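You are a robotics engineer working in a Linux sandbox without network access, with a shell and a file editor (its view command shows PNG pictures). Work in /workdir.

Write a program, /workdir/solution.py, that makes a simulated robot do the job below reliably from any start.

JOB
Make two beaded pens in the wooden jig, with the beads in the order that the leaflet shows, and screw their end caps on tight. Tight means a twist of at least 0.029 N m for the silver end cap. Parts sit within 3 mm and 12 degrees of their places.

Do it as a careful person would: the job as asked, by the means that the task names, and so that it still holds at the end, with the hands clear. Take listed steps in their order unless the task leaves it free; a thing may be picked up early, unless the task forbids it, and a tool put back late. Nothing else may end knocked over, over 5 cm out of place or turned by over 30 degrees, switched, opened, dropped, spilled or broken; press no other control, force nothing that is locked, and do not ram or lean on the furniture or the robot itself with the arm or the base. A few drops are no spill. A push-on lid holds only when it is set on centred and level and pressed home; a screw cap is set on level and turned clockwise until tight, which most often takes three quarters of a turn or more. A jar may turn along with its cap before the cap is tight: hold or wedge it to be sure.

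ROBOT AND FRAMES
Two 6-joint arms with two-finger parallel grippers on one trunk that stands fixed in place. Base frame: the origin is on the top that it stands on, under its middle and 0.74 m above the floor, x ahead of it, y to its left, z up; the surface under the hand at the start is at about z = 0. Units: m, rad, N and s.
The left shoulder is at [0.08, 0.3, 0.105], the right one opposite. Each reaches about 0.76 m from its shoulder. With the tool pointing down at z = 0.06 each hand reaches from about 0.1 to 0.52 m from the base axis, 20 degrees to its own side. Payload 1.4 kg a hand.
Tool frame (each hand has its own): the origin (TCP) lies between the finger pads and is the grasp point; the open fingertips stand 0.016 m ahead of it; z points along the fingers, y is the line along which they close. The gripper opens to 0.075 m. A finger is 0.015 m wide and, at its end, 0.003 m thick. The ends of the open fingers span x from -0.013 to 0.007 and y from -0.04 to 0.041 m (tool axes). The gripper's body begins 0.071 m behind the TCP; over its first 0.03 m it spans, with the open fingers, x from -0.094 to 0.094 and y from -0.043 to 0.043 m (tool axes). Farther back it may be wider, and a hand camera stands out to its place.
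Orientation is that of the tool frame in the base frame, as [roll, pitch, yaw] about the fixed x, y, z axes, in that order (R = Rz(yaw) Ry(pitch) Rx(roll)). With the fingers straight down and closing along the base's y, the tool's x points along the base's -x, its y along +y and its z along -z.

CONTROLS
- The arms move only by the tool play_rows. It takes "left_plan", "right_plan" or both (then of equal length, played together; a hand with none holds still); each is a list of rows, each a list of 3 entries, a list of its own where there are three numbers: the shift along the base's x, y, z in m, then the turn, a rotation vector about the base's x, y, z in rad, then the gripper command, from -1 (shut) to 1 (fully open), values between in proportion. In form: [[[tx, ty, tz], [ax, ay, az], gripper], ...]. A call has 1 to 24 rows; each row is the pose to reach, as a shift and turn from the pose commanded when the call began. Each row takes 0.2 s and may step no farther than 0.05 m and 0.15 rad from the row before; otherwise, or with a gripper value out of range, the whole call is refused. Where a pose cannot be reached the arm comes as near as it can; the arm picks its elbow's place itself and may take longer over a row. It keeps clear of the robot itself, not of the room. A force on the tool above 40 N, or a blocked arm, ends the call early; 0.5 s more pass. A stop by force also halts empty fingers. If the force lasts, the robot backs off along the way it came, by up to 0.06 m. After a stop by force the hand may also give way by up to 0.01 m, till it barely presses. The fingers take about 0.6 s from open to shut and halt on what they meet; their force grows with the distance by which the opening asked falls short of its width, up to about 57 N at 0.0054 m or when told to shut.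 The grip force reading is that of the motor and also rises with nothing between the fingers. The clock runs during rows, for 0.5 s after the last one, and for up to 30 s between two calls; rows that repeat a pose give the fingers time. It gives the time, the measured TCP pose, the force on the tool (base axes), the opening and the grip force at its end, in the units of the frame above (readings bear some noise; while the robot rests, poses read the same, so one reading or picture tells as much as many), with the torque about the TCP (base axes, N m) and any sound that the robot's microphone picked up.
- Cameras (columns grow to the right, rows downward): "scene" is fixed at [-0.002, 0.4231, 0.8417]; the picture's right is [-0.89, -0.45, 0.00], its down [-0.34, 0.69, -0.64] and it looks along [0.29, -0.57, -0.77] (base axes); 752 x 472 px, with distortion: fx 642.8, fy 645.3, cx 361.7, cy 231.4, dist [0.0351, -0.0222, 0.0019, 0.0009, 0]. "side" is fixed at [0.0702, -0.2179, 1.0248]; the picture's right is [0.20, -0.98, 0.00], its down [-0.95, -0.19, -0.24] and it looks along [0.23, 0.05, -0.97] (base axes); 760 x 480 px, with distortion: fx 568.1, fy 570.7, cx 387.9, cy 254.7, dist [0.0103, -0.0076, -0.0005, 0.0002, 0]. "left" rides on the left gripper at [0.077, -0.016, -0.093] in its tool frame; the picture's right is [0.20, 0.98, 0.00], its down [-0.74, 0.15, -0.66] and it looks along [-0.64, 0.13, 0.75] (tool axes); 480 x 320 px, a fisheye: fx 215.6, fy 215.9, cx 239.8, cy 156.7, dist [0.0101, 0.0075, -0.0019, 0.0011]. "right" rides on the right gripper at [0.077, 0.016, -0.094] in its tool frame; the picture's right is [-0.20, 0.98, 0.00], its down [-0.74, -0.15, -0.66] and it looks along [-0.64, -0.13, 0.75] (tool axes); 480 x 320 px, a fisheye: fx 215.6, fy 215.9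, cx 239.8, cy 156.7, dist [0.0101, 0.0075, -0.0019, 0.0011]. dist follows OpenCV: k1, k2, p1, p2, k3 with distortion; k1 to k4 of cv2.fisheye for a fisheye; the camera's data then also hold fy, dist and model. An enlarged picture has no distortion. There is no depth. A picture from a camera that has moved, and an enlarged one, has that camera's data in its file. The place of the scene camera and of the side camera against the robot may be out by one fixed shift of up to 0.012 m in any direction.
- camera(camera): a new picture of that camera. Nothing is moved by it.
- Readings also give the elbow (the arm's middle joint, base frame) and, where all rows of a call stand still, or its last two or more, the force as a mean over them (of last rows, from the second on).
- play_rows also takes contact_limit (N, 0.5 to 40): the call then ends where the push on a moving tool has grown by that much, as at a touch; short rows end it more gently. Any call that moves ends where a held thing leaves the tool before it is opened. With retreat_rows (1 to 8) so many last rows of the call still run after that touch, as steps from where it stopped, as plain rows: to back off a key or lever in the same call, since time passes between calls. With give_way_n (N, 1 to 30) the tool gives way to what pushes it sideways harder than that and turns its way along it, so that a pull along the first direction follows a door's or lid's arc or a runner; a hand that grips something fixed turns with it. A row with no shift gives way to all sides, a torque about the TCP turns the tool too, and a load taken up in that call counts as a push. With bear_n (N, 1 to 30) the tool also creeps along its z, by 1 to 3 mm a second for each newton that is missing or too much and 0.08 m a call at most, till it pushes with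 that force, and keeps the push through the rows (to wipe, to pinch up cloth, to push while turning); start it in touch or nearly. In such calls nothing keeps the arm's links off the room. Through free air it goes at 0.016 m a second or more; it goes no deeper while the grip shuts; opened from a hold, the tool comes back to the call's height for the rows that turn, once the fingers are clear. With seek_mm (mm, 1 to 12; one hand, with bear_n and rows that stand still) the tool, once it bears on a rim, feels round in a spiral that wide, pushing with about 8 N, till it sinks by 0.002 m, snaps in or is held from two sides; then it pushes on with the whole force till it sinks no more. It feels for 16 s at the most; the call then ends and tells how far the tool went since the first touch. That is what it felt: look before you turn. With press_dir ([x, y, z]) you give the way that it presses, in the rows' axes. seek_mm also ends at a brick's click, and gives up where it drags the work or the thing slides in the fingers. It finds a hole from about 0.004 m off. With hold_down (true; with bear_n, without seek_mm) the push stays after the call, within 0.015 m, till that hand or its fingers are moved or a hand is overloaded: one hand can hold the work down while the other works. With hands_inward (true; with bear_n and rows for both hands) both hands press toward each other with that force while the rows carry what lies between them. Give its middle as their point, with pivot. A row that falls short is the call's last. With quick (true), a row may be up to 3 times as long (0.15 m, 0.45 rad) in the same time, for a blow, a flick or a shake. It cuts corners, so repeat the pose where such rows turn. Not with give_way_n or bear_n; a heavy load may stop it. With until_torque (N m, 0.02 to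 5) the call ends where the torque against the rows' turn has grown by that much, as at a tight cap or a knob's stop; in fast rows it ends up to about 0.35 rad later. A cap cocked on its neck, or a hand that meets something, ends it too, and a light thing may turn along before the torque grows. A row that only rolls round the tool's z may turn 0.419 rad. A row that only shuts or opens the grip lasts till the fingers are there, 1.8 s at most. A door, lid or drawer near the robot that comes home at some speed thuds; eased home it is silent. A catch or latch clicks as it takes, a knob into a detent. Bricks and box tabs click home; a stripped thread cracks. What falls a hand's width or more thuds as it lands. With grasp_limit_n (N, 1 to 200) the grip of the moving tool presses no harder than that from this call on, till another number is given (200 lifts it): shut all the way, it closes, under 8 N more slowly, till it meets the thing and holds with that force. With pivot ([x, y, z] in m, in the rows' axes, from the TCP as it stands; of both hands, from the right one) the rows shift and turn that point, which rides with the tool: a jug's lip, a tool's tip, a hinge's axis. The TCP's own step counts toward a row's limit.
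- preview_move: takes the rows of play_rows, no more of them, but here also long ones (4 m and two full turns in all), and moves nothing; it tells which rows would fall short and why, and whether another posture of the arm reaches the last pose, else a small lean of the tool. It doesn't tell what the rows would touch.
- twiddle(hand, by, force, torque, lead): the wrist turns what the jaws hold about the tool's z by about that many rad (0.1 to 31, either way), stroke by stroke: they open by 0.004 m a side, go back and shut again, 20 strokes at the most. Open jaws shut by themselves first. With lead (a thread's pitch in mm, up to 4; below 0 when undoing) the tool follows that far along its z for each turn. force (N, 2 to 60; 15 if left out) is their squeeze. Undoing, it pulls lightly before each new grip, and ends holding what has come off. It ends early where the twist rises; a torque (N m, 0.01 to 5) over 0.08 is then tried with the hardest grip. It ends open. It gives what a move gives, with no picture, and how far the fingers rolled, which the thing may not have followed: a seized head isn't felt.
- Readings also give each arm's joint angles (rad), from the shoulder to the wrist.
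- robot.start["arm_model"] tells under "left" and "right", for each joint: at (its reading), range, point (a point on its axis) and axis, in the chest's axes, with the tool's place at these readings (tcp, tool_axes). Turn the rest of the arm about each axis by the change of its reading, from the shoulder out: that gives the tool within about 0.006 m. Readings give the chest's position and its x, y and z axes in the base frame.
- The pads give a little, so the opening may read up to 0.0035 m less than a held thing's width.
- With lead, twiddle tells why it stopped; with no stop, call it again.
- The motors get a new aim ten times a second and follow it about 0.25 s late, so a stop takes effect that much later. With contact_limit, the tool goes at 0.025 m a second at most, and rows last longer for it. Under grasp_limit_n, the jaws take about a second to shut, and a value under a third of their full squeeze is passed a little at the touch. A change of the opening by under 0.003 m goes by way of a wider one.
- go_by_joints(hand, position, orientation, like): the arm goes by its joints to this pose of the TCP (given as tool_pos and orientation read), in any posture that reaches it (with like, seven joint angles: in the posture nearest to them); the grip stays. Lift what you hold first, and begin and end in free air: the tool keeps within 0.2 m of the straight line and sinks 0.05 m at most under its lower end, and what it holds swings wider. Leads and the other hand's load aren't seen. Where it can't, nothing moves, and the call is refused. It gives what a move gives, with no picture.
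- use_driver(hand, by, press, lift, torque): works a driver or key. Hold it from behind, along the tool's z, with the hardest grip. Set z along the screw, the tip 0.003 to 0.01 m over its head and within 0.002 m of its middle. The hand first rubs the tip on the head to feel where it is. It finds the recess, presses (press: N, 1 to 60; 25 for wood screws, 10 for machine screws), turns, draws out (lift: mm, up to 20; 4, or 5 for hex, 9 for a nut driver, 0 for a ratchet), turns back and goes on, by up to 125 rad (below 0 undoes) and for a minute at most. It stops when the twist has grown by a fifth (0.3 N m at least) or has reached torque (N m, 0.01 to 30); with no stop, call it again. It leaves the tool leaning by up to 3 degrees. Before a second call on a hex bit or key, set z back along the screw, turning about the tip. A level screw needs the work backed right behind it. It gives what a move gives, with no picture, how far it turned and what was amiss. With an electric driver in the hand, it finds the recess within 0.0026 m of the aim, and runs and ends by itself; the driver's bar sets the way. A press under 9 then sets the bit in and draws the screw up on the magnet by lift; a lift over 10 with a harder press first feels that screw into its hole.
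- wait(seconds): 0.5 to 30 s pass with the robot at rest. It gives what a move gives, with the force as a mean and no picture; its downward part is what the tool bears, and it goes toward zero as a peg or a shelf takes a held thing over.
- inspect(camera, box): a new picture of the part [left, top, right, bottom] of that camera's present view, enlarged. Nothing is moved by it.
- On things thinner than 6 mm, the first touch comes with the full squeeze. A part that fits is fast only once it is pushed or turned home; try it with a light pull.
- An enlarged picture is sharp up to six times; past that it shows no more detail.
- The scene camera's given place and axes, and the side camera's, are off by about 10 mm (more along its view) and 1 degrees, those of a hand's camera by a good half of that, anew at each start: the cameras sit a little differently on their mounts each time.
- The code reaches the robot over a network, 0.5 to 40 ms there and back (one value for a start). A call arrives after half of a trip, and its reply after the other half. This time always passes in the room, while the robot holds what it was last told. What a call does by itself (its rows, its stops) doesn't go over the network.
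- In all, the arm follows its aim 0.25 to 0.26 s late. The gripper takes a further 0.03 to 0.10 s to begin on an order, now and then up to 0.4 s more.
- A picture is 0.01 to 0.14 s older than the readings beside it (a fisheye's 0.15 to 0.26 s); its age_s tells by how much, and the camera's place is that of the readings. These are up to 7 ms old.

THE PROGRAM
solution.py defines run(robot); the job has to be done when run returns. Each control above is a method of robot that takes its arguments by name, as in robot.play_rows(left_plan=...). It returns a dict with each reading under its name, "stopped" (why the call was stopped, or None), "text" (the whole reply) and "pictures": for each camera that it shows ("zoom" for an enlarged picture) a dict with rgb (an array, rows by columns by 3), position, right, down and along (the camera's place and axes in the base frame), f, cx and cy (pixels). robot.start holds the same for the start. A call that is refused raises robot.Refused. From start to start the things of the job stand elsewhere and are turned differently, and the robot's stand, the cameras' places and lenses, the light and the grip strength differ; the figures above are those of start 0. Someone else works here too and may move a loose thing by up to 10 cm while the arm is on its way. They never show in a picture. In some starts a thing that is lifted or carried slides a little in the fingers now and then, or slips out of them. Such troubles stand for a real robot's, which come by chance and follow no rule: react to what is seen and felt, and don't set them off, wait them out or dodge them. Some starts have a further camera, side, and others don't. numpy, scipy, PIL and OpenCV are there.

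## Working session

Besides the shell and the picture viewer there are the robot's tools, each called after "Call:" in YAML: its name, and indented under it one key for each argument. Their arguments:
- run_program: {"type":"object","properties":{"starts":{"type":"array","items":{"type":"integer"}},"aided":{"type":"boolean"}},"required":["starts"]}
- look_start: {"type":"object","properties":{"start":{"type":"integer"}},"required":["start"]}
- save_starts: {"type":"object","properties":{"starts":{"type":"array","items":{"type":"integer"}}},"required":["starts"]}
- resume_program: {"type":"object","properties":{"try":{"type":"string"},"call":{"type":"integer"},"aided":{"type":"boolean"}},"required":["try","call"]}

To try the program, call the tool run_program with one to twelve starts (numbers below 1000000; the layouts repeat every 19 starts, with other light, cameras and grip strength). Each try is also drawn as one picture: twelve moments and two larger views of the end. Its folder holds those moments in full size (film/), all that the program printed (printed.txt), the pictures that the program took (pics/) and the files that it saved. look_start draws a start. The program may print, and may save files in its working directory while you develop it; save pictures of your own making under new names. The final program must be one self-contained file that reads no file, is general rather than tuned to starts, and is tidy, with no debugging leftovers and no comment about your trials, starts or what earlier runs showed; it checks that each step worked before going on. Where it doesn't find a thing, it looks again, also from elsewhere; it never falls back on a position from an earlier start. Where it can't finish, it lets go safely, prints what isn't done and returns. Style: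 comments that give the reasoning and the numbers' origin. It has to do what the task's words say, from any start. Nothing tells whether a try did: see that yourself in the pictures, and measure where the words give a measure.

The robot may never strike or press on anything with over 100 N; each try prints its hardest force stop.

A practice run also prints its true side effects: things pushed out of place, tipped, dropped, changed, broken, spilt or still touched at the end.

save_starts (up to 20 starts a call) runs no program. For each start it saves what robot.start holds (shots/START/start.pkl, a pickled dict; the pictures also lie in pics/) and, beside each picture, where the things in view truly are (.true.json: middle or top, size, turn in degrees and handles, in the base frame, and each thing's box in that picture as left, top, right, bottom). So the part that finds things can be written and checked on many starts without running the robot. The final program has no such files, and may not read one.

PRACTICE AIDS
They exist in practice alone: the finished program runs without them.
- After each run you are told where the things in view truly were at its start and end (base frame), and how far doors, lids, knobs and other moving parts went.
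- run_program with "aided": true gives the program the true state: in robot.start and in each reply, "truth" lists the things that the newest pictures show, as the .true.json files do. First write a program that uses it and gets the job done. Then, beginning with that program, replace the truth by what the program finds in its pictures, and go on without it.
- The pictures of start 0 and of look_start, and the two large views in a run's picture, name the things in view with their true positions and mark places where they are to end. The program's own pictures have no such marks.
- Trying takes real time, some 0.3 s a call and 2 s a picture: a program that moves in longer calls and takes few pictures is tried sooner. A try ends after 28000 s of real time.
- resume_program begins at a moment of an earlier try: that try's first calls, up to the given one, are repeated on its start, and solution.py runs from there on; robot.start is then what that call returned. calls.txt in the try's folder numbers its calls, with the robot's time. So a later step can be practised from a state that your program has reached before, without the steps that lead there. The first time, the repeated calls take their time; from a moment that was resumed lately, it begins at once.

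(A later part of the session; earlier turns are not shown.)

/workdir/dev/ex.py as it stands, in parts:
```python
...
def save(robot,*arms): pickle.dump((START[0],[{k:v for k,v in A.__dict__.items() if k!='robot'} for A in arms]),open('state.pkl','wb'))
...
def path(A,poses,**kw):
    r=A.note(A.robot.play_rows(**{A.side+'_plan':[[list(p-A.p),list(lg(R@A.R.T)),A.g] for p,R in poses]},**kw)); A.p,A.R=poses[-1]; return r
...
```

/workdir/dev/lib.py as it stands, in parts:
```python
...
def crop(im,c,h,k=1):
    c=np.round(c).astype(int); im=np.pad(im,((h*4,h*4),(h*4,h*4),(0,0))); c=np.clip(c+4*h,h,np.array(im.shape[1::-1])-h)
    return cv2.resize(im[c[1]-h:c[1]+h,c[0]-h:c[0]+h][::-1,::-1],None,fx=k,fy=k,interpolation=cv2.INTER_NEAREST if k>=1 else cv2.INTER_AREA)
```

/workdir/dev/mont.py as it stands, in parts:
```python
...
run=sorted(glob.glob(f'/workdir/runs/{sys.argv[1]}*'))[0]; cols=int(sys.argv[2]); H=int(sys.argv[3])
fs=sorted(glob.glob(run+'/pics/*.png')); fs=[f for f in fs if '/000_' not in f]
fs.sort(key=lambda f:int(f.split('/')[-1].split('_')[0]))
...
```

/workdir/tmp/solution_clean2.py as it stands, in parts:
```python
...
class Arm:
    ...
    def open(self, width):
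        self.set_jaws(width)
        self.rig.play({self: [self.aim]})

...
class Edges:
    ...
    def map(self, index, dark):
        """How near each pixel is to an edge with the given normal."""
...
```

```bash
cd /workdir && sed -n 346,680p src/i_job.py
```

```text
        The lowest clear view places it best, but from there something may stand in the way, or the bore not show.
        """
        kind, pad = part.kind, pad_point(R, part.rest(), part.kind.radius)
        clear = 0.56        # of a cap on its side, no more than half matches the outline of one that stands
        places, sure = [], part.examined or kind is CAP
        for height in (0.028, 0.05, 0.07):
            arm.line(part.centre + height * UP, R, pad)
            view = arm.zoom(part.centre, 0.028)
            seen, _ = spot_part(view, kind, part.centre, part.axis, 15 * MM)
            seen, share = range_by_size(view, lambda at: part_outline(view, kind, at, part.axis), seen, 3 * MM, 0.08)
            log("seen", share, bore_shows(view, kind, seen, part.axis), has_colour(view, kind, seen), seen - part.centre)
            if share > (0.4 if part.examined else clear) and has_colour(view, kind, seen) \
                    and view.holds(view.project(seen), pixels_for(view, seen, kind.radius)):
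                # The size tells the distance better than the table does, whose height the arm knows only roughly.
                toward = view.on_plane(view.project(seen), part.centre[2]) - seen
                places.append((min(share, clear), seen + unit(toward) * min(norm(toward) / 4, 1.5 * MM)))
                sure = sure or bore_shows(view, kind, seen, part.axis) > 0
                if sure and share > clear:
                    break
        return max(places, key=lambda place: place[0])[1] if places and sure else None

    def fetch_part(self, pen, kind):
        """Pick up a part of the kind that a pen needs next."""
        part = next((part for part in self.scene.parts if part.kind is kind), None)
        if part is None:
            self.scene.rejected.clear()
            if self.sits_on(pen, kind):
                return pen.parts.append(kind)
            raise Lost(f"no {kind.name} is to be seen")
        pick = self.plan_pick(part, pen)
        if pick is None:
            self.scene.rejected.append(part)
            raise Lost(f"the {kind.name} is out of reach")
        _, arm, q, R, direct = pick
        log("pick", part.centre, part.axis, arm.side, pick.cost, bearing(R[:, 1]) - np.pi / 2, np.arcsin(-R[2, 0]), direct)
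        arm.set_jaws(opening(kind))
        self.space.travel(arm, *q)
        centre = self.look_at(arm, part, R)
        if centre is None:
            part.failed += [R] * part.examined
            return self.examine(part)
        self.come_down(arm, centre, R, pad_point(R, part.rest(), kind.radius), 2 * kind.radius)
        arm.shut(PINCH)
        log("width", arm.width)
        if not holds(arm, kind, 3.5 * MM):
            part.failed.append(R)
            part.examined = False
            arm.open(opening(kind))
            arm.shift(0.04 * UP)
            raise Trouble(f"the fingers missed the {kind.name}")
        p, R = arm.pose()
        centre = p + R @ (R.T @ (centre - p) * [1, 0, 1])
        axis = unit(R @ (R.T @ part.axis * [1, 0, 1])) if part.axis is not UP else UP
        axis = -axis if kind is not CAP and axis @ R[:, 2] > 0 else axis
        arm.grip = Grip(arm, kind, centre - axis * kind.height / 2, frame_about(axis),
                        2 * (direct and holds(arm, kind, 1.8 * MM)))
        self.scene.parts.remove(part)
        self.scene.update()
        arm.shift(0.05 * UP)

    def free_spots(self, arm, point, height, attitudes, room):
        """Free places on the table, and the postures that set a point of the tool down there in these attitudes.

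        Returns their costs, postures, attitudes, places, and the directions from the nearest arm's base.
        They lie well within reach, even if a thing is then moved by a hand's width.
        """
        ways = np.array([heading(yaw) * far for far in (0.27, 0.31, 0.35, 0.39) for yaw in np.linspace(-1, 0.3, 8)])
        ways = np.r_[ways, ways * [1, -1, 1]]
        spots = np.repeat([other.chain.base for other in self.rig.arms], len(ways) // 2, 0) + ways
        free = np.flatnonzero(self.space.gaps(spots + room * UP) > room - 1 * MM)
        which, how = np.repeat(free, len(attitudes)), np.tile(np.arange(len(attitudes)), len(free))
        places = spots[which] + height * UP - attitudes[how] @ point
        q, cost = self.rate(arm, [places + 0.05 * UP, places + 3 * MM * UP], attitudes[how],
                            arm.grip.kind and opening(arm.grip.kind))
        cost += contortion(q) + norm(spots[which] - arm.pose()[0])
        return cost, q, attitudes[how], spots[which], unit(ways[which])

    def retaking(self, spots, kind):
        """For places on the table, the least cost of taking a part from there to the pen that needs it."""
        (spots, index), costs = np.unique(spots, axis=0, return_inverse=True), []
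        for arm in self.rig.arms:
            attitudes = np.array([attitude(bearing(spot - arm.chain.base), 0.55) for spot in spots])
            cost = self.rate(arm, [spots + 0.06 * UP, spots + 0.015 * UP], attitudes, opening(kind))[1]
            costs.append(cost + min(self.onward(arm, self.scene.next_pen(), kind, tilt) for tilt in TILTS[-2:]))
        return np.minimum(np.min(costs, 0), DETOUR)[index.ravel()]

    def put_down(self, grip):
        """Set a part down in a free place where a hand gets at it well, and as nearly upright as the table allows."""
        arm, kind = grip.arm, grip.kind
        axis = grip.axes[:, 2]
        bank = np.arctan(axis[1] / (axis[2] - 1e-9))
        upright, middle = upright_tilt(kind, turn(EX * bank) @ axis), grip.point + axis * kind.height / 2
        tips = np.concatenate([on_finger(FINGER_TIP, side, grip.width) for side in (-1, 1)])
        options = []
        for tilt in {np.clip(upright, low, TILTS[-1]) for low in (-0.6, -0.3)}:
            attitudes, lean = np.array([attitude(yaw, tilt, bank) for yaw in AROUND[::2]]), abs(upright - tilt)
            lowest = max(Part(kind, middle, axis=attitudes[0] @ axis).rest(), ((middle - tips) @ attitudes[0, 2]).max())
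            cost, q, R, spots, outward = self.free_spots(arm, middle, lowest, attitudes, 0.06)
            # If it falls back on its side, the end that belongs on top is to face an arm.
            cost += 8 * lean + 2 * (lean > 0.4) * (unit(level(R @ axis)) * outward).sum(1) + self.retaking(spots, kind)
            options += zip(cost, q, R, spots + lowest * UP, [lean] * len(cost))
        cost, q, R, spot, lean = cheapest(options, 50, Trouble(f"there is no place to put the {kind.name} down"))
        log("put", spot, cost, upright, lean)
        self.space.travel(arm, *q)
        arm.line(spot - 1 * MM * UP, R, middle, pace=8 * MM)
        p, R = arm.pose()
        part = Part(kind, level(p + R @ middle), axis=UP if lean < 0.7 else unit(level(R @ axis)))
        part.centre[2] = part.rest()
        self.let_go(grip, opening(kind))
        arm.shift(0.05 * UP)
        self.scene.parts.insert(0, part)
        self.scene.update()

    def lay_down(self, grip):
        """Lay a blank on the table, as nearly flat as the hand can turn it, and so that a hand can take it well."""
        arm, axis = grip.arm, grip.axes[:, 2]
        tilt = np.clip(np.arctan(-axis[2] / axis[0]), TILTS[0], TILTS[-1])
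        attitudes, middle = np.array([attitude(yaw, tilt) for yaw in AROUND[::2]]), grip.point + axis * BARREL_MIDDLE
        lowest = np.r_[grip.balls()[:, :3] - attitudes[0, 2] * BARREL, FINGER_TIP]
        height = ((middle - lowest) @ attitudes[0, 2]).max()
        cost, q, R, spots, _ = self.free_spots(arm, middle, height, attitudes, 0.065)
        again = np.array([attitude(bearing(rod), -0.56) for rod in R @ axis])
        stages = [spots + 0.07 * UP, spots + 0.02 * UP]
        cost += np.min([self.rate(other, stages, again, 0.028)[1] for other in self.rig.arms], 0)
        cost, q, R, spot = cheapest(zip(cost, q, R, spots), 75, Trouble("there is no place to lay the blank down"))
        log("lay", spot, cost, R @ axis)
        self.space.travel(arm, *q)
        arm.line(spot + height * UP, R, middle, pace=8 * MM)
        self.let_go(grip, 0.03)
        arm.shift(0.05 * UP)
        arm.barred.clear()
        self.scene.blanks.append(Pen(UP, 0).lay(spot + FLAT * UP, unit(level(R @ axis))))
        self.scene.update()

    def thread(self, grip, pen):
        """Put a part onto a pen's rod, let go, and see that it has come to rest in its place."""
        arm, kind, tip = grip.arm, grip.kind, pen.along(PEN_LENGTH)
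        grip.tries, pen.balked = grip.tries - 1, arm
        attitudes = turn(np.outer(AROUND, UP)) @ grip.axes.T
        stations, costs = self.stations(arm, grip.point, tip, (25 * MM, 3 * MM), attitudes, grip.width + 0.01, [pen])
        arms = self.take_posts(arm, tip, stations, costs)
        threading = Threading(arms, grip, pen)
        try:
            threading.work_on()
            pen.seen_with(threading.tip)
        except Lost:
            pass        # it may have dropped onto the rod
        except Trouble:
            arms[1].barred.append(arms[1].q)
            if not threading.is_on:
                arm.shift(0.025 * UP, pace=5 * MM)
                raise
        pen.balked = None
        self.let_go(grip, opening(kind))
        arm.shift(0.03 * UP - 0.02 * arm.pose()[1][:, 2])
        if not self.sits_on(pen, kind, arms[1]):
            raise Lost(f"the {kind.name} did not stay on the rod")
        pen.parts.append(kind)
        self.scene.update()

    def sits_on(self, pen, kind, *watchers):
        """Whether a part is in its place on a pen, as a watcher or else a hand from another side sees it."""
        centre = pen.along(pen.seat(kind) - 5 * MM)
        views = itertools.chain((arm.zoom(centre, 0.028) for arm in watchers),
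                                self.look_round(centre, (0.45, 0.7), [pen], 3))
        return any(shows_on(view, pen, kind) for view in views)

    # ---- screwing

    def strokes(self, pen, centre):
        """The runs of headings through which a hand can turn the cap, clockwise; the longer, the cheaper."""
        options, yaws = [], np.arange(np.pi, -np.pi, -STROKE_STEP)
        for arm, tilt in itertools.product(self.rig.arms, (0.35, 0.45, 0.55, 0.65, 0.75)):
            attitudes = np.array([attitude(yaw, tilt) for yaw in yaws])
            pad = pad_point(attitudes[0], CAP.height / 2 - 1 * MM)
            places = centre - attitudes @ pad
            q, cost = self.rate(arm, [places + 0.025 * UP, places], attitudes, 0.03, [pen])
            runs, count = ndimage.label((cost - arm.dread(q[:, 0]) < 1.2) & (arm.leeway(q).min(1) > 0.07))
            for run in range(1, count + 1):
                index = np.flatnonzero(runs == run)
                index = index[max(0, (len(index) - STROKE) // 2):][:STROKE]
                first = q[index[0]]
                options.append((5 * tilt - len(index) + arm.dread(first[0]), arm, first, attitudes[index], pad))
        return options

    def screw(self, pen):
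        """Turn the cap, stroke by stroke, till it has sunk onto the beads and the fingers slip on it.

        The thread is four turns long. Pinched with 16 N the cap slips at 0.07 N m: over twice the twist
        that is asked for, and too little to wrench the pen round in the jig.
        """
        centre = pen.along(pen.seat(CAP))
        _, arm, q, attitudes, pad = cheapest(self.strokes(pen, centre), -3, Trouble("no hand can turn the cap"))
        log("strokes", arm.side, len(attitudes), np.arcsin(-attitudes[0][2, 0]))
        self.space.travel(self.rig.other(arm), TUCKED)
        arm.set_jaws(0.03)
        self.space.travel(arm, *q)
        arm.line(centre + 0.012 * UP, attitudes[0], pad)

        def sweep(order):
            arm.follow(arm.postures(centre - order @ pad, order, arm.q)[0][::-2][::-1])

        turns, misses, gaps = 0, 0, []
        while turns < 8 and misses < 3:
            if seen := cap_on_pen(arm.zoom(centre - 6 * MM * UP, 0.02), centre):
                centre = seen[0]
                gaps.append((turns, seen[1]))
                pen.tight = has_run_home(gaps)
            log("cap", turns, pen.tight, gaps[-1][1] * 1000 if gaps else 0)
            if pen.tight:
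                break
            if not turns:
                arm.line(centre, attitudes[0], pad)
            arm.nudge(pad, centre, 1.5 * MM, 1 * MM, tries=3)
            arm.shut(16)
            if holds(arm, CAP, 1.8 * MM):
                sweep(attitudes)
            log("stroke", arm.width)
            if holds(arm, CAP, 1.8 * MM):
                turns, misses = turns + (len(attitudes) - 1) * STROKE_STEP / (2 * np.pi), 0
            else:
                misses += 1
            arm.open(0.03)
            if norm(turn_of(arm.pose()[1] @ attitudes[0].T)) > 0.2:
                sweep(attitudes[::-1])
        arm.shift(0.025 * UP)
        if not pen.tight:
            arm.barred.append(q[0])
            pen.tries += 1
            if not self.sits_on(pen, CAP):
                pen.parts.remove(CAP)
                pen.tries = 0
                raise Lost("the cap has come off")
            raise Trouble("the cap is not seen to run home")

    # ---- the order of the steps

    def next_step(self):
        """What to do next, and with what: both blanks first, then the parts on either pen in turn; None when done."""
        scene = self.scene
        grip = next((arm.grip for arm in self.rig.arms if arm.grip), None)
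        if not scene.holes:
            return scene.first_survey, ()
        if scene.stale:
            return scene.survey_again, ()
        if None in scene.pens:
            return (self.seat_blank if grip.tries else self.lay_down, (grip,)) if grip else (self.fetch_blank, ())
        for pen in scene.pens:
            if CAP in pen.parts and not pen.tight and pen.tries < 3:
                return self.screw, (pen,)
        pen = scene.next_pen()
        if grip:
            return (self.thread, (grip, pen)) if grip.tries else (self.put_down, (grip,))
        if CAP not in pen.parts:
            return self.fetch_part, (pen, (BEADS + (CAP,))[len(pen.parts)])

    def undone(self):
        pens = [pen for pen in self.scene.pens if pen]
        return ["a blank is not in the jig"] * (2 - len(pens)) \
            + [f"a pen lacks its {kind.name}" for pen in pens for kind in (BEADS + (CAP,))[len(pen.parts):]] \
            + ["an end cap is not tight" for pen in pens if CAP in pen.parts and not pen.tight]

    def attempt(self, step, *arguments):
        """Take a step. If it fails, the state of things decides on the next one."""
        try:
            step(*arguments)
        except (Trouble, self.rig.robot.Refused, ValueError, IndexError, cv2.error) as trouble:
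            # The last three come of pictures that show nothing to fit.
            log("TROUBLE", trouble, "" if isinstance(trouble, Trouble) else traceback.format_exc()[-700:])
            print(f"Trouble: {trouble}")
            self.scene.stale |= isinstance(trouble, Lost)

    def do(self):
        """Work till the pens are made or nothing gets on; then put down what is held and take the hands away."""
        tried = Counter()
        while (step := self.next_step()) and tried[state := tuple(self.undone())] < PATIENCE:
            tried[state] += 1
            self.attempt(step[0], *step[1])
        for arm in self.rig.arms:
            if arm.grip:
                self.attempt(self.put_down if arm.grip.kind else self.lay_down, arm.grip)
            self.attempt(self.space.travel, arm, TUCKED)
        print("Not done: " + "; ".join(self.undone()) if self.undone() else "Both pens are made.")
        log("LEFT", *self.undone())


def cheapest(options, limit, trouble):
    """Of some tuples that begin with a cost, the cheapest."""
    best = min(options, key=lambda option: option[0], default=[np.inf])
    if best[0] > limit:
        raise trouble
    return best


def allowed(picks):
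    """A list of the cheapest pick that the robot lets its arm make, if there is one."""
    picks = sorted((pick for pick in picks if pick.cost < 60), key=lambda pick: pick.cost)[:60]
    return list(itertools.islice((pick for pick in picks if all(map(pick.arm.may_stand, pick.posture[::-1]))), 1))


def contortion(postures):
    """A small cost for a wrist that is bent sideways or rolled, where the calibration holds less well."""
    return 0.15 * (postures[:, 0, 5] ** 2 + (postures[:, 0, 4] - np.pi / 2) ** 2)


def opening(kind):
    return 2 * kind.radius + 14 * MM


def holds(arm, kind, within):
    """Whether the fingers' opening is that of a part; the pads give by about 0.7 mm."""
    return abs(arm.width - 2 * kind.radius + 0.7 * MM) < within


def has_run_home(gaps):
    """Whether a cap has stayed low through the last turn, by rows of the turns made and its height above the bead.

    A cap that is only set on stands 2 mm above the bead, one that is screwed home 0.3 mm.
    """
    turns, heights = np.transpose([row for row in gaps if row[0] > gaps[-1][0] - 1.3])
    return len(turns) > 3 and np.ptp(turns) > 0.9 and heights.mean() < 1.1 * MM \
        and np.polyfit(turns, heights, 1)[0] > -PITCH / 4


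def upright_tilt(kind, axis):
    """The tool's tilt at which a part with this axis in the tool stands. A bead may stand on either end."""
    tilt = np.arctan2(-axis[..., 0], -axis[..., 2])
    return tilt if kind is CAP else wrap(2 * tilt) / 2


def run(robot):
    Job(robot).do()
```

View /workdir/runs/066_start307/film.png

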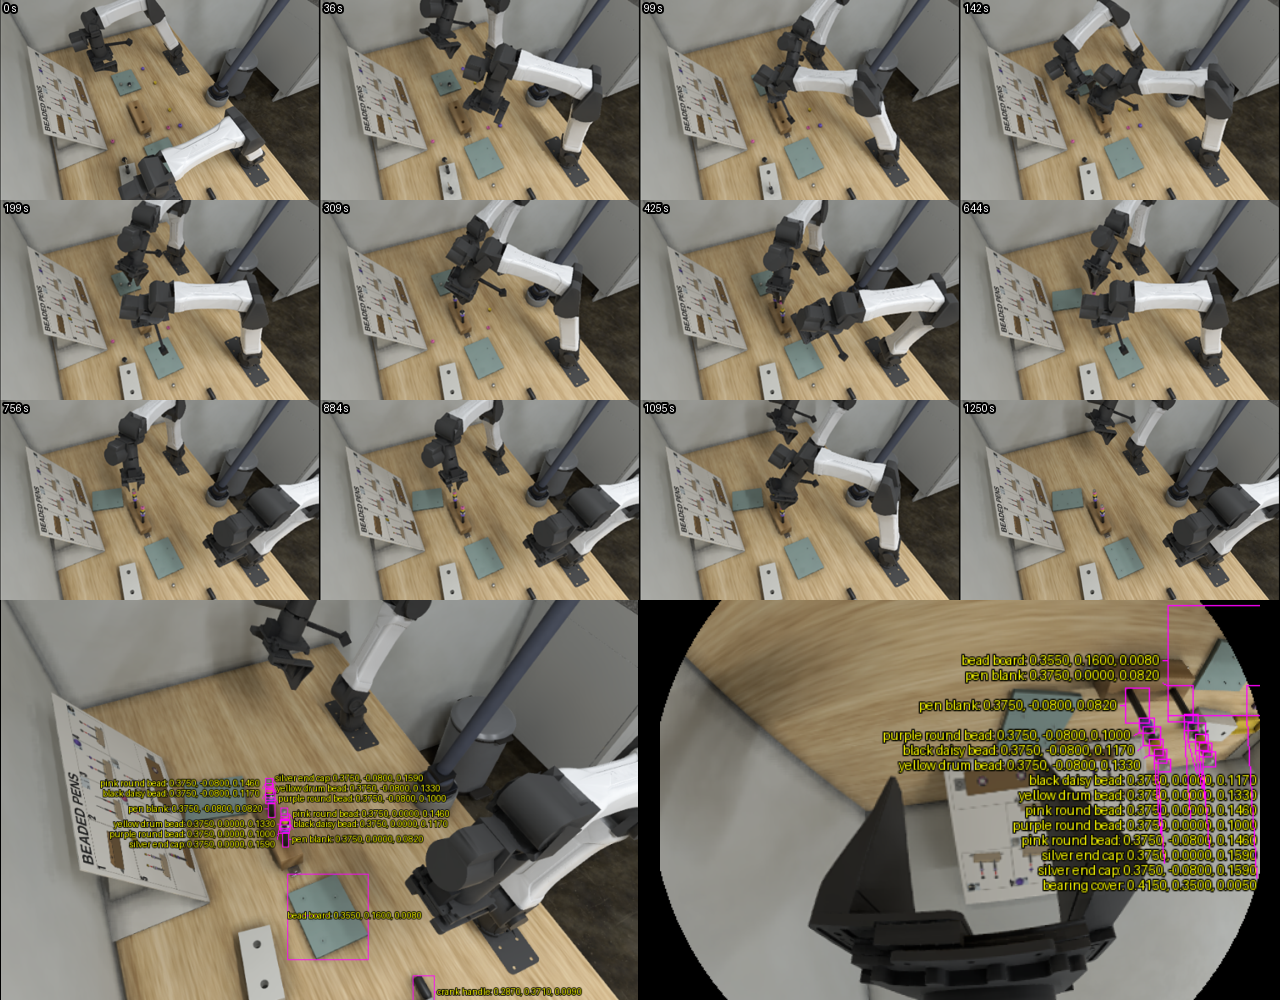

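```bash
cd /workdir && cat src/h_y_fit.py; tail -5 runs/066_start307/calls.txt; grep -n '"side"\|"scene"' solution.py; for d in runs/066_*; do echo $d $(tail -1 $d/calls.txt | cut -c1-60); done; df -h /workdir | tail -1; du -sh runs
```

```text
# ---------------------------------------------------------------- fitting things together

LEAN = 0.15                 # puts a blank's lowest corner 1 mm below the middle of its shoulder
BY_CORNERS = 10.8 * MM      # the opening reads 10 mm on a blank's flats and over 11 mm on its corners


class Seating:
    """Puts a blank into a hole of the jig. `arms` are the one that holds it and the one that watches.

    Its shoulder has only 0.4 mm of play, which is less than the arm can hit, and it would just stand on the rim.
    So it leans away from the hand, and its lowest corner is hooked into the hole while the cone bears on
    the near side. Pushed ahead, that corner runs into the hole's own, which centres the blank.
    """

    # Paths of the shoulder in mm ahead, to the left and up. Pressing down bends the soft wrist
    # ahead by 0.8 mm for each mm, which they allow for.
    HOOK = [(0, 0, 9), (0, 0, 5), (-3, 0, 2), (-4, 0, -1), (-5, 0, -2)]
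    PUSH = [(-3, 0, -4), (0, 0, -4), (1, 0, -4)]
    WIGGLE = [(1, 3, -4), (1, 6, -4), (1, 6, -4), (1, 0, -4), (1, -6, -4), (1, -6, -4), (1, 0, -4)]

    def __init__(self, arms, grip, hole, yaw):
        self.arms, self.arm, self.grip, self.hole = arms, grip.arm, grip, hole
        ahead = yaw + np.round((bearing(grip.place()[1][:, 0]) - yaw) / (np.pi / 3)) * np.pi / 3
        self.axes = turn(UP * ahead)
        self.blank = Track(self.outline, grow=0.04, swing=0.2, dark=True)
        self.mouth = Track(lambda view, centre: hole_outline(view, centre, yaw), rise=0.3, dark=True)

    def shoulder(self):
        point, axes = self.grip.place()
        return point + axes[:, 2] * SHOULDER

    def outline(self, view, shoulder):
        axes, sunk = self.grip.place()[1], max(self.hole[2] + 2 * MM - self.shoulder()[2], 0)
        point = shoulder - axes[:, 2] * SHOULDER
        outline = barrel_outline(view, point, axes, SHOULDER + sunk, 0.052, (not sunk, False))
        return outside(outline, self.grip.covers(view))

    def measure(self, reach):
        """See how the blank sits in the fingers, in which it turns at a push of 2 N, and where the hole is."""
        views = [arm.zoom(self.hole + 0.022 * UP, 0.036) for arm in self.arms]
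        axes, above = self.grip.place()[1], self.shoulder()[2] > self.hole[2] + 8 * MM
        seen = self.blank.find(views, self.shoulder(), reach)
        axis = self.blank.axis(views, seen, axes[:, 2])
        rim = self.mouth.find(views, self.hole, min(reach, 8 * MM)) if above else self.hole
        log("pen", self.blank.share, self.mouth.share, seen - rim, seen - self.shoulder(), axis - axes[:, 2])
        if self.blank.share < 0.45 or self.mouth.share < 0.35:
            self.arms[1].barred.append(self.arms[1].q)
            raise Trouble("the blank and its hole are not seen well enough")
        if not above:
            seen = seen + axis * (axis @ (self.shoulder() - seen))
        self.hole, self.grip.axes = rim, self.arm.pose()[1].T @ frame_about(axis, axes[:, 0])
        self.grip.seen_at(seen - axis * SHOULDER)

    def move(self, path, lean, pace=4 * MM):
        """Take the shoulder to a place or along a path. Returns how high it then is (mm)."""
        point = self.grip.point + self.grip.axes[:, 2] * SHOULDER
        R, places = self.axes @ turn(EY * lean) @ self.grip.axes.T, self.hole + np.array(path) @ self.axes.T * MM
        if places.ndim == 1:
            self.arm.line(places, R, point, pace)
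        else:
            self.arm.follow(self.arm.postures(places - R @ point, [R] * len(path), self.arm.q)[0])
        self.arm.rig.settle()
        log("move", (self.shoulder() - self.hole) @ self.axes) if np.min(path) < 0 else None
        return (self.shoulder() - self.hole)[2] / MM

    def hook_in(self):
        """Whether the shoulder has gone into the hole; leaning, it jams 2 to 4 mm deep."""
        self.move((0, 0, 17), LEAN)
        if self.move(self.HOOK, LEAN) > 3:
            return False
        return self.move(self.PUSH, LEAN) < -2 or self.move(self.WIGGLE, LEAN) < -1.5

    def push_home(self):
        """Stand the blank up and, if its shoulder is seen to be inside the rim, lower it. Whether it went down."""
        if self.move((-3, 0, -8), 0, 3 * MM) > -2.7:
            return False
        self.measure(6 * MM)
        if norm(level(self.shoulder() - self.hole)) > 3 * MM:
            return False
        self.move((0, 0, -8), 0)
        return self.move((0, 0, (SEAT + SHOULDER - JIG_SIZE[2]) / MM), 0, 3 * MM) < -15

    def work_in(self):
        """Measure, hook in and push home; where it sticks, lift it clear and begin again."""
        self.move((0, 0, 28), LEAN, 6 * MM)
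        self.measure(14 * MM)
        for _ in range(4):
            self.move((0, 0, 17), LEAN)
            self.measure(6 * MM)
            if self.hook_in() and self.push_home():
                return
            self.arm.shift((self.hole[2] + 17 * MM - self.shoulder()[2]) * UP, pace=4 * MM)
        if self.grip.width > BY_CORNERS:
            # It may have rolled between the pads, so the next try takes its corners to be 20 degrees farther on.
            self.grip.axes = self.grip.axes @ turn(-UP * np.pi / 9)
        raise Trouble("the blank does not go into the jig")


class Threading:
    """Puts a bead or a cap onto a rod. `arms` are the one that holds it and the one that watches.

    The chamfer of a bore finds the rod from about 1.3 mm off. The polished rod mirrors what is round it and
    is faint by itself, so it is sought together with the bead or the barrel under it.
    """

    def __init__(self, arms, grip, pen):
        self.arms, self.arm, self.grip, self.kind, self.pen = arms, grip.arm, grip, grip.kind, copy.copy(pen)
        self.tip, self.free = pen.along(PEN_LENGTH), PEN_LENGTH - pen.filled()
        self.rest, self.caught = np.inf, False      # the tip's height at first, and whether it rose with the part
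        self.held = Track(self.held_outline, grow=0.03)
        self.stack = Track(self.stack_outline, grow=0.015, swing=0.05)
        self.rod = Track(self.tip_outline)

    def held_outline(self, view, mouth):
        axis = self.grip.place()[1][:, 2]
        return outside(part_outline(view, self.kind, mouth + axis * self.kind.height / 2, axis), self.grip.covers(view))

    def stack_outline(self, view, tip):
        rod = rod_outline(view, tip, self.pen.axes[:, 2], self.free)
        return self.in_sight(view, np.r_[rod, self.pen.outline(view, UNDER[self.kind], tip)])

    def tip_outline(self, view, tip):
        return self.in_sight(view, rod_outline(view, tip, self.pen.axes[:, 2], min(self.free, 0.03)))

    def in_sight(self, view, outline):
        """What the part and the fingers leave to be seen of an outline."""
        mouth, axes = self.grip.place()
        body = mouth + self.held.strays[view.arm] + (self.kind.body + UP * self.kind.height / 2) @ axes.T
        return outside(outline, [hull(view.project(body))] + self.grip.covers(view))

    def measure(self, *reaches):
        """See where the part sits in the fingers and where the rod's tip is."""
        span = self.free / 2 + 0.025
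        views = [arm.zoom(self.tip + (0.03 - span) * UP, span) for arm in self.arms]
        before = self.grip.point
        for reach in reaches:
            self.grip.seen_at(self.held.find(views, self.grip.place()[0], reach))
            tip = self.stack.find(views, self.tip, reach)
            if min(self.held.share, self.stack.share) > 0.4:
                break
        if min(self.held.share, self.stack.share) < 0.3:
            log("unseen", self.held.share, self.stack.share)
            self.grip.point = before
            raise Trouble(f"the {self.kind.name} and the rod are not seen well enough")
        if self.free > 0.025:
            self.pen.axes = frame_about(self.stack.axis(views, tip, self.pen.axes[:, 2]), self.pen.axes[:, 0])
        # A bead sits up to 0.5 mm off the middle of the rod.
        self.rod.strays = dict(self.stack.strays)
        aside = level(self.rod.find(views, tip, 0.7 * MM) - tip)
        self.tip = tip + aside * (self.rod.share > 0.4 and norm(aside) < 1 * MM)
        self.caught |= self.tip[2] > self.rest + 4 * MM and self.gap[2] < 0
        log("rod", self.held.share, self.stack.share, self.rod.share, self.gap, aside, self.grip.point, self.tip, self.stack.strays[self.arm])

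    @property
    def gap(self):
        """From the rod's tip to the part's mouth."""
        return self.grip.place()[0] - self.tip

    @property
    def is_on(self):
        """A cap comes to rest 3 mm below the tip, a bead goes on; standing on the tip, neither gets below 1 mm."""
        deep = self.gap[2] < (-1.8 if self.kind is CAP else -2.8) * MM
        return self.caught or deep and norm(level(self.gap)) < 3.5 * MM

    def line_up(self):
        """Bring the mouth over the tip, where a dip of the shoulder leads onto it.

        A step may overshoot onto the rod. A cap is then caught by the thread, and raising it would draw the pen out.
        """
        for _ in range(4):
            slope = self.arm.dip_line(self.grip.point)[0]
            self.arm.nudge(self.grip.point, self.tip - 3 * MM * slope, 0.4 * MM, 1 * MM)
            self.measure(2.5 * MM, 10 * MM)
            if self.is_on or norm(level(self.gap + self.gap[2] * slope)) < 0.7 * MM < self.gap[2]:
                return

    def work_on(self):
        """Line up and dip till the part is seen to be on the rod; after a miss, lift it clear and begin again."""
        self.arm.line(self.tip + 12 * MM * UP, point=self.grip.point)
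        self.measure(10 * MM, 14 * MM)
        self.rest = self.tip[2]
        for _ in range(4):
            self.line_up()
            depth = self.gap[2] + (6 if self.kind is CAP else 7.5) * MM + self.caught * (self.tip[2] - self.rest)
            self.arm.dip(self.grip.point, max(depth, 1 * MM))
            self.measure(6 * MM, 10 * MM)
            log("dip", self.gap)
            if self.is_on:
                return
            self.arm.dip(self.grip.point, min(self.gap[2], 0) - 7 * MM)
        raise Trouble(f"the {self.kind.name} does not go onto the rod")
1105 1243.1 s play_rows
1106 1246.5 s preview_move
1107 1249.2 s play_rows
1108 1249.3 s preview_move
1109 1250.1 s play_rows
runs/066_start304 813 1044.7 s play_rows
runs/066_start306 1032 1221.6 s play_rows
runs/066_start307 1109 1250.1 s play_rows
runs/066_start308 809 990.9 s play_rows
runs/066_start309 784 978.3 s play_rows
runs/066_start310 805 1033.0 s play_rows
runs/066_start311 915 1138.5 s play_rows
runs/066_start312 905 1104.0 s play_rows
runs/066_start313 946 1197.7 s play_rows
runs/066_start314 852 1065.2 s play_rows
runs/066_start316 953 1197.1 s play_rows
runs/066_start317 970 1196.4 s play_rows
/dev/vda        252G   29G   53G  36% /
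27G	runs
```

```bash
cd /workdir && ls runs/066_start307/film; python3 - <<'E'
from PIL import Image
import glob
fs=sorted(glob.glob('runs/066_start307/film/*.png'))+sorted(glob.glob('runs/066_start307/film/*.jpg'))
print(fs,[Image.open(f).size for f in fs[:2]])
sel=[fs[i] for i in (0,1,2,3,4,5,6,7,8)]
ims=[Image.open(f).convert('RGB') for f in sel]
w,h=ims[0].size
ims=[i.crop((int(w*.15),0,int(w*.75),int(h*.75))).resize((600,470),Image.LANCZOS) for i in ims]
m=Image.new('RGB',(1800,1410))
for k,i in enumerate(ims): m.paste(i,(k%3*600,k//3*470))
m.save('tmp/m.png')
E
```

```text
00_0s.png
01_36s.png
02_99s.png
03_142s.png
04_199s.png
05_309s.png
06_425s.png
07_644s.png
08_756s.png
09_884s.png
10_1095s.png
11_1250s.png
['runs/066_start307/film/00_0s.png', 'runs/066_start307/film/01_36s.png', 'runs/066_start307/film/02_99s.png', 'runs/066_start307/film/03_142s.png', 'runs/066_start307/film/04_199s.png', 'runs/066_start307/film/05_309s.png', 'runs/066_start307/film/06_425s.png', 'runs/066_start307/film/07_644s.png', 'runs/066_start307/film/08_756s.png', 'runs/066_start307/film/09_884s.png', 'runs/066_start307/film/10_1095s.png', 'runs/066_start307/film/11_1250s.png'] [(640, 400), (640, 400)]
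```

View /workdir/tmp/m.png

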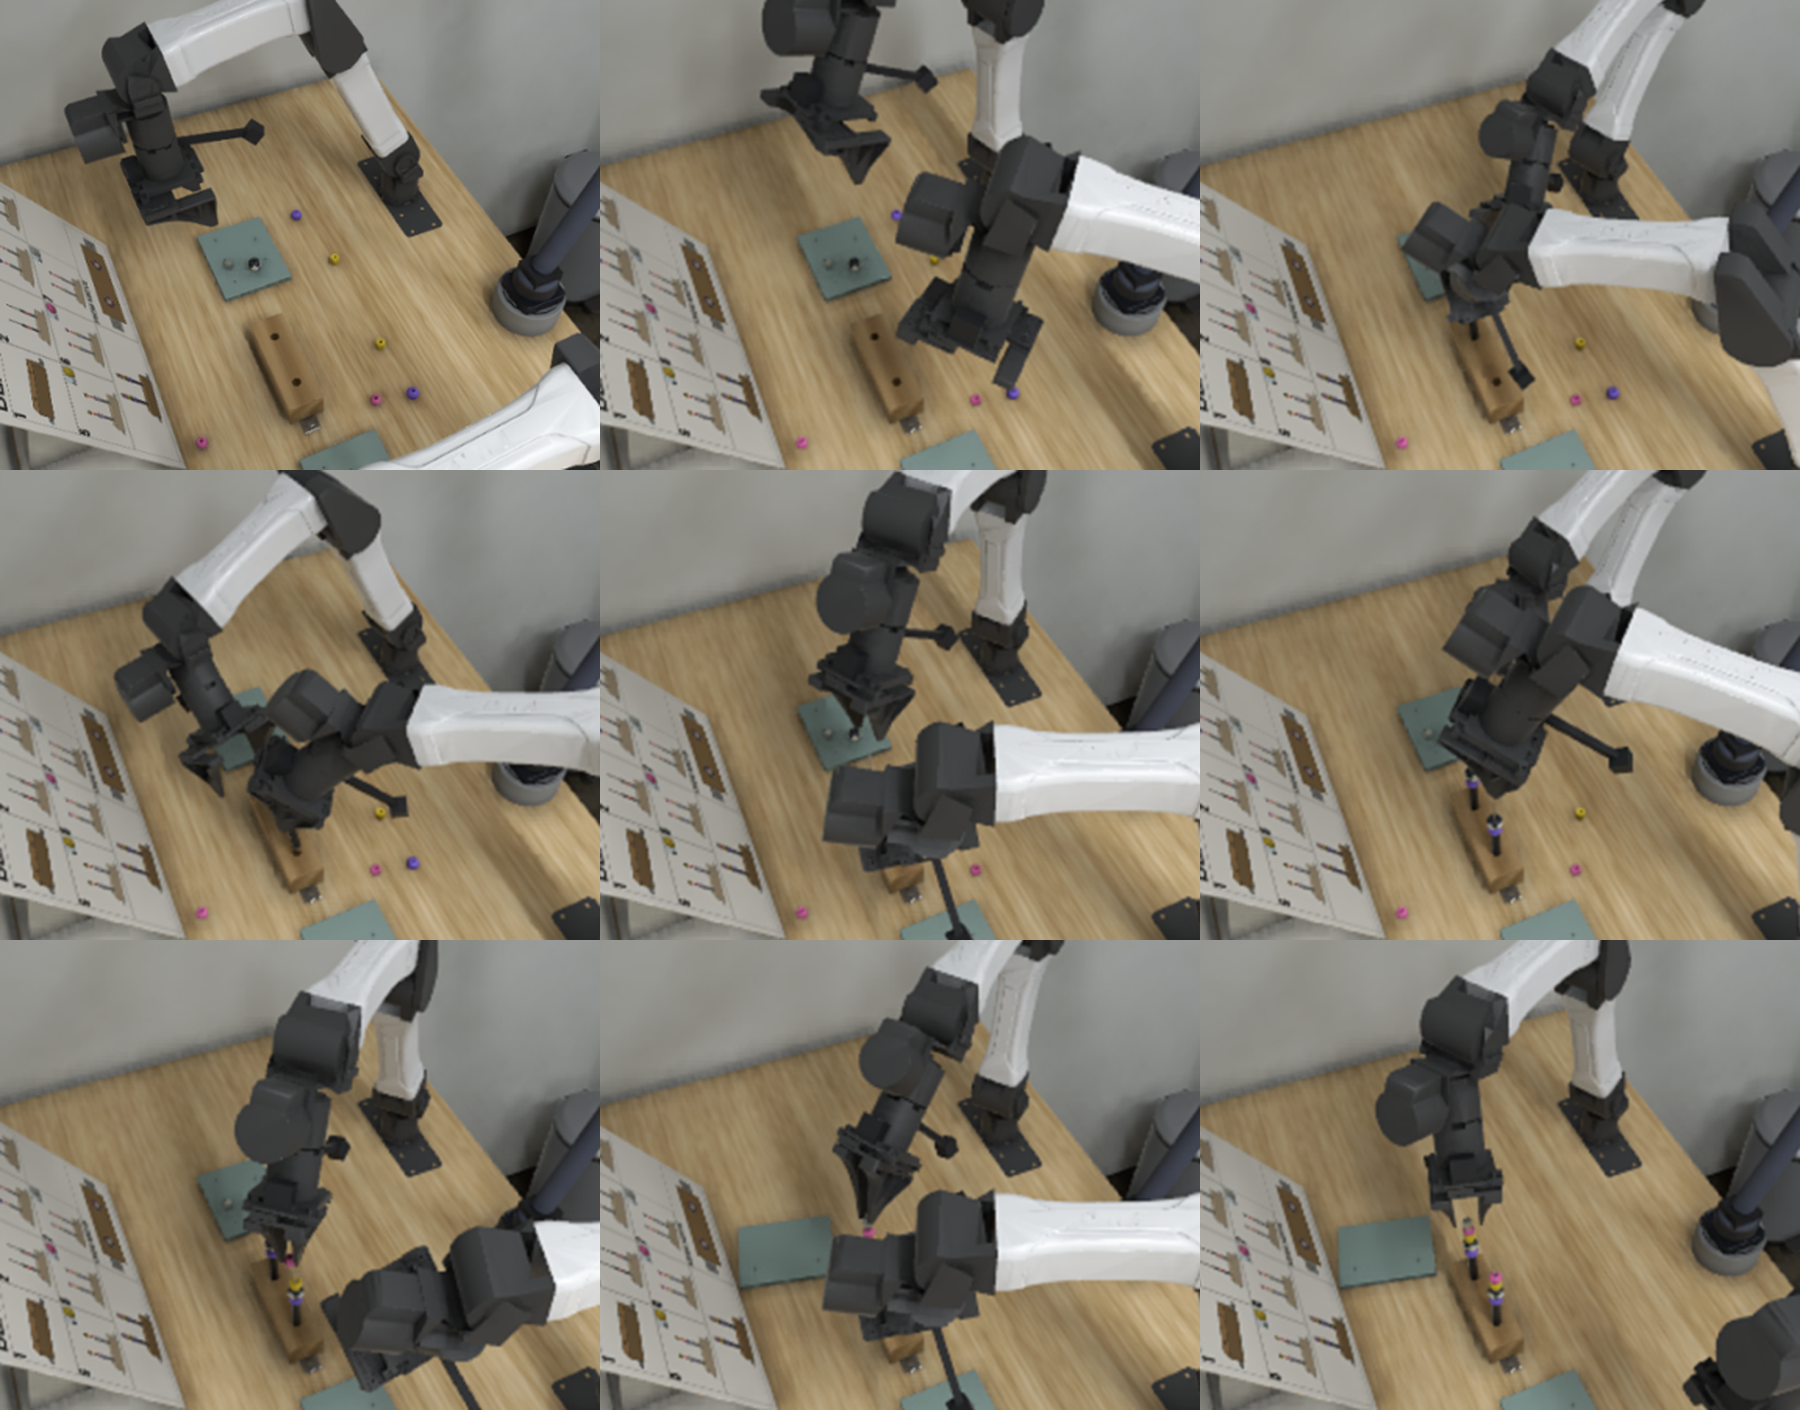

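```bash
cd /workdir && cat runs/066_start307/pics/100_zoom.json 2>/dev/null | head -c 600; awk '$2>425 && $2<660' runs/066_start307/calls.txt | awk '{printf "%s:%s:%s ", $1,$2,substr($4,1,4)}' | fold -w 200; cat dev/fm2.py
```

```text
409:425.4:play 410:426.4:play 411:427.4:wait 412:427.4:insp 413:427.5:insp 414:428.4:play 415:429.2:play 416:429.9:play 417:430.7:play 418:431.4:play 419:432.2:play 420:433.0:play 421:434.0:wait 422:4
34.0:insp 423:434.1:insp 424:435.0:play 425:436.1:wait 426:436.1:insp 427:436.2:insp 428:437.3:play 429:438.9:play 430:439.9:wait 431:439.9:insp 432:440.5:prev 433:440.6:prev 434:441.4:prev 435:444.1:
play 436:445.3:play 437:446.3:wait 438:446.4:insp 439:447.4:play 440:448.6:play 441:454.1:play 442:455.7:play 443:458.5:prev 444:460.6:play 445:460.7:prev 446:461.6:play 447:462.6:play 448:463.6:wait 
449:463.7:insp 450:463.7:insp 451:464.7:play 452:465.4:play 453:466.3:play 454:467.0:play 455:467.9:play 456:468.6:play 457:469.4:play 458:470.4:wait 459:470.5:insp 460:470.5:insp 461:471.5:play 462:4
72.2:play 463:473.0:play 464:473.7:play 465:474.5:play 466:475.2:play 467:476.0:play 468:477.1:wait 469:477.1:insp 470:477.1:insp 471:478.1:play 472:478.9:play 473:479.6:play 474:480.4:play 475:481.1:
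play 476:481.9:play 477:482.6:play 478:483.7:wait 479:483.7:insp 480:483.8:insp 481:484.7:play 482:485.4:play 483:486.2:play 484:486.9:play 485:487.7:play 486:488.5:play 487:489.2:play 488:490.3:wait 
489:490.3:insp 490:490.4:insp 491:491.3:play 492:492.3:wait 493:492.3:insp 494:492.4:insp 495:493.3:play 496:494.1:play 497:494.8:play 498:495.6:play 499:496.4:play 500:497.2:play 501:498.1:play 502:4
98.9:play 503:499.9:wait 504:500.0:insp 505:500.0:insp 506:500.9:play 507:501.7:play 508:502.4:play 509:503.2:play 510:504.0:play 511:504.7:play 512:505.5:play 513:506.5:wait 514:506.6:insp 515:506.6:
insp 516:507.5:play 517:508.3:play 518:509.0:play 519:509.8:play 520:510.5:play 521:511.3:play 522:512.0:play 523:513.1:wait 524:513.1:insp 525:513.2:insp 526:514.1:play 527:514.9:play 528:515.6:play 
529:516.4:play 530:517.1:play 531:517.9:play 532:518.6:play 533:519.7:wait 534:519.7:insp 535:519.8:insp 536:520.7:play 537:521.7:wait 538:521.8:insp 539:521.8:insp 540:522.7:play 541:523.5:play 542:5
24.2:play 543:525.0:play 544:525.8:play 545:526.6:play 546:527.4:play 547:528.1:play 548:529.1:wait 549:529.2:insp 550:529.2:insp 551:530.2:play 552:530.9:play 553:531.7:play 554:532.4:play 555:533.2:
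play 556:533.9:play 557:534.7:play 558:535.7:wait 559:535.8:insp 560:535.8:insp 561:536.7:play 562:537.5:play 563:538.2:play 564:539.1:play 565:539.8:play 566:540.6:play 567:541.3:play 568:542.4:wait 
569:542.4:insp 570:542.5:insp 571:543.4:play 572:544.1:play 573:544.9:play 574:545.7:play 575:546.4:play 576:547.2:play 577:547.9:play 578:549.0:wait 579:549.0:insp 580:549.0:insp 581:550.0:play 582:5
51.0:wait 583:551.0:insp 584:551.1:insp 585:552.0:play 586:552.8:play 587:553.6:play 588:554.3:play 589:555.1:play 590:555.8:play 591:556.6:play 592:557.4:play 593:558.4:wait 594:558.4:insp 595:558.5:
insp 596:559.4:play 597:560.2:play 598:560.9:play 599:561.7:play 600:562.4:play 601:563.2:play 602:563.9:play 603:565.0:wait 604:565.0:insp 605:565.1:insp 606:566.0:play 607:567.0:wait 608:567.1:insp 
609:567.1:insp 610:568.0:play 611:569.6:play 612:570.9:prev 613:572.1:play 614:572.1:prev 615:573.1:play 616:574.0:play 617:575.1:wait 618:575.1:insp 619:575.2:insp 620:576.1:play 621:576.8:play 622:5
77.6:play 623:578.4:play 624:579.2:play 625:580.0:play 626:580.7:play 627:581.8:wait 628:581.8:insp 629:581.9:insp 630:582.8:play 631:583.5:play 632:584.3:play 633:585.1:play 634:585.8:play 635:586.6:
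play 636:587.3:play 637:588.4:wait 638:588.4:insp 639:588.5:insp 640:589.3:play 641:590.1:play 642:590.8:play 643:591.6:play 644:592.3:play 645:593.1:play 646:593.8:play 647:594.9:wait 648:594.9:insp 
649:595.0:insp 650:595.9:play 651:596.6:play 652:597.4:play 653:598.4:wait 654:598.5:insp 655:598.5:insp 656:599.4:play 657:600.4:wait 658:600.5:insp 659:600.5:insp 660:601.5:play 661:602.3:play 662:6
03.0:play 663:603.8:play 664:604.5:play 665:605.3:play 666:606.3:play 667:607.0:play 668:608.0:wait 669:608.1:insp 670:608.1:insp 671:609.1:play 672:609.8:play 673:610.6:play 674:611.3:play 675:612.1:
play 676:612.8:play 677:613.6:play 678:614.6:wait 679:614.7:insp 680:614.7:insp 681:615.6:play 682:616.7:wait 683:616.7:insp 684:616.8:insp 685:617.7:play 686:618.7:wait 687:618.8:insp 688:618.8:insp 
689:619.7:play 690:620.5:play 691:621.2:play 692:622.0:play 693:622.7:play 694:623.5:play 695:624.5:wait 696:624.6:insp 697:624.6:insp 698:625.5:play 699:626.3:play 700:627.1:play 701:628.1:wait 702:6
28.1:insp 703:628.2:insp 704:629.1:play 705:629.9:play 706:630.6:play 707:631.4:play 708:632.1:play 709:633.2:wait 710:633.2:insp 711:633.3:insp 712:634.2:play 713:635.3:wait 714:635.3:insp 715:635.4:
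insp 716:636.4:play 717:637.1:play 718:637.9:play 719:638.7:play 720:639.5:play 721:640.2:play 722:641.0:play 723:641.7:play 724:642.8:wait 725:642.8:insp 726:642.9:insp 727:643.7:play 728:644.5:play 
729:645.2:play 730:646.0:play 731:647.0:wait 732:647.1:insp 733:647.1:insp 734:648.0:play 735:648.8:play 736:649.6:play 737:650.3:play 738:651.4:wait 739:651.4:insp 740:651.4:insp 741:652.3:play 742:6
53.4:wait 743:653.4:insp 744:653.5:insp 745:654.4:play 746:655.9:play 747:657.1:prev 748:658.4:play """montage from several runs: fm2.py cols size RUN:a:b ..."""
import sys,glob,cv2,numpy as np
cols=int(sys.argv[1]); H=int(sys.argv[2]); ims=[]
for a in sys.argv[3:]:
    r,*ab=a.split(':'); d='/workdir/tmp/fit' if r=='tmp' else sorted(glob.glob(f'/workdir/runs/*{r}*'))[-1]+'/fit'
    for i in (range(*map(int,ab)) if len(ab)>1 else [int(ab[0])]):
        im=cv2.imread(f'{d}/{i:03d}.jpg')
        if im is None: continue
        im=cv2.resize(im,(H,H),interpolation=cv2.INTER_AREA); im=(255*(im/255.)**0.8).astype(np.uint8); cv2.putText(im,f'{r[-3:]}:{i}',(3,14),0,0.5,(0,255,255),1); ims.append(im)
ims+=[ims[0]*0]*(-len(ims)%cols); cv2.imwrite('/workdir/tmp/m.png',np.vstack([np.hstack(ims[i:i+cols]) for i in range(0,len(ims),cols)]))
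```

```bash
cd /workdir && cat > dev/zm.py <<'E'
"""montage of a run's own pictures by call number: zm.py RUNDIR cols size a b [step]"""
import sys,glob,cv2,numpy as np,os
d=glob.glob(f'/workdir/runs/*{sys.argv[1]}*')[-1]; cols,H,a,b=map(int,sys.argv[2:6]); st=int(sys.argv[6]) if len(sys.argv)>6 else 1
fs=sorted((int(os.path.basename(f).split('_')[0]),f) for f in glob.glob(d+'/pics/*.png'))
ims=[]
for n,f in [x for x in fs if a<=x[0]<=b][::st]:
    im=cv2.resize(cv2.imread(f),(H,H),interpolation=cv2.INTER_AREA); im=(255*(im/255.)**0.8).astype(np.uint8); cv2.putText(im,str(n),(3,14),0,0.5,(0,255,255),1); ims.append(im)
print(len(fs),fs[-1][0],len(ims))
ims+=[ims[0]*0]*(-len(ims)%cols); cv2.imwrite('/workdir/tmp/m.png',np.vstack([np.hstack(ims[i:i+cols]) for i in range(0,len(ims),cols)]))
E
python3 dev/zm.py 066_start307 8 230 430 545
```

```text
243 1164 22
```

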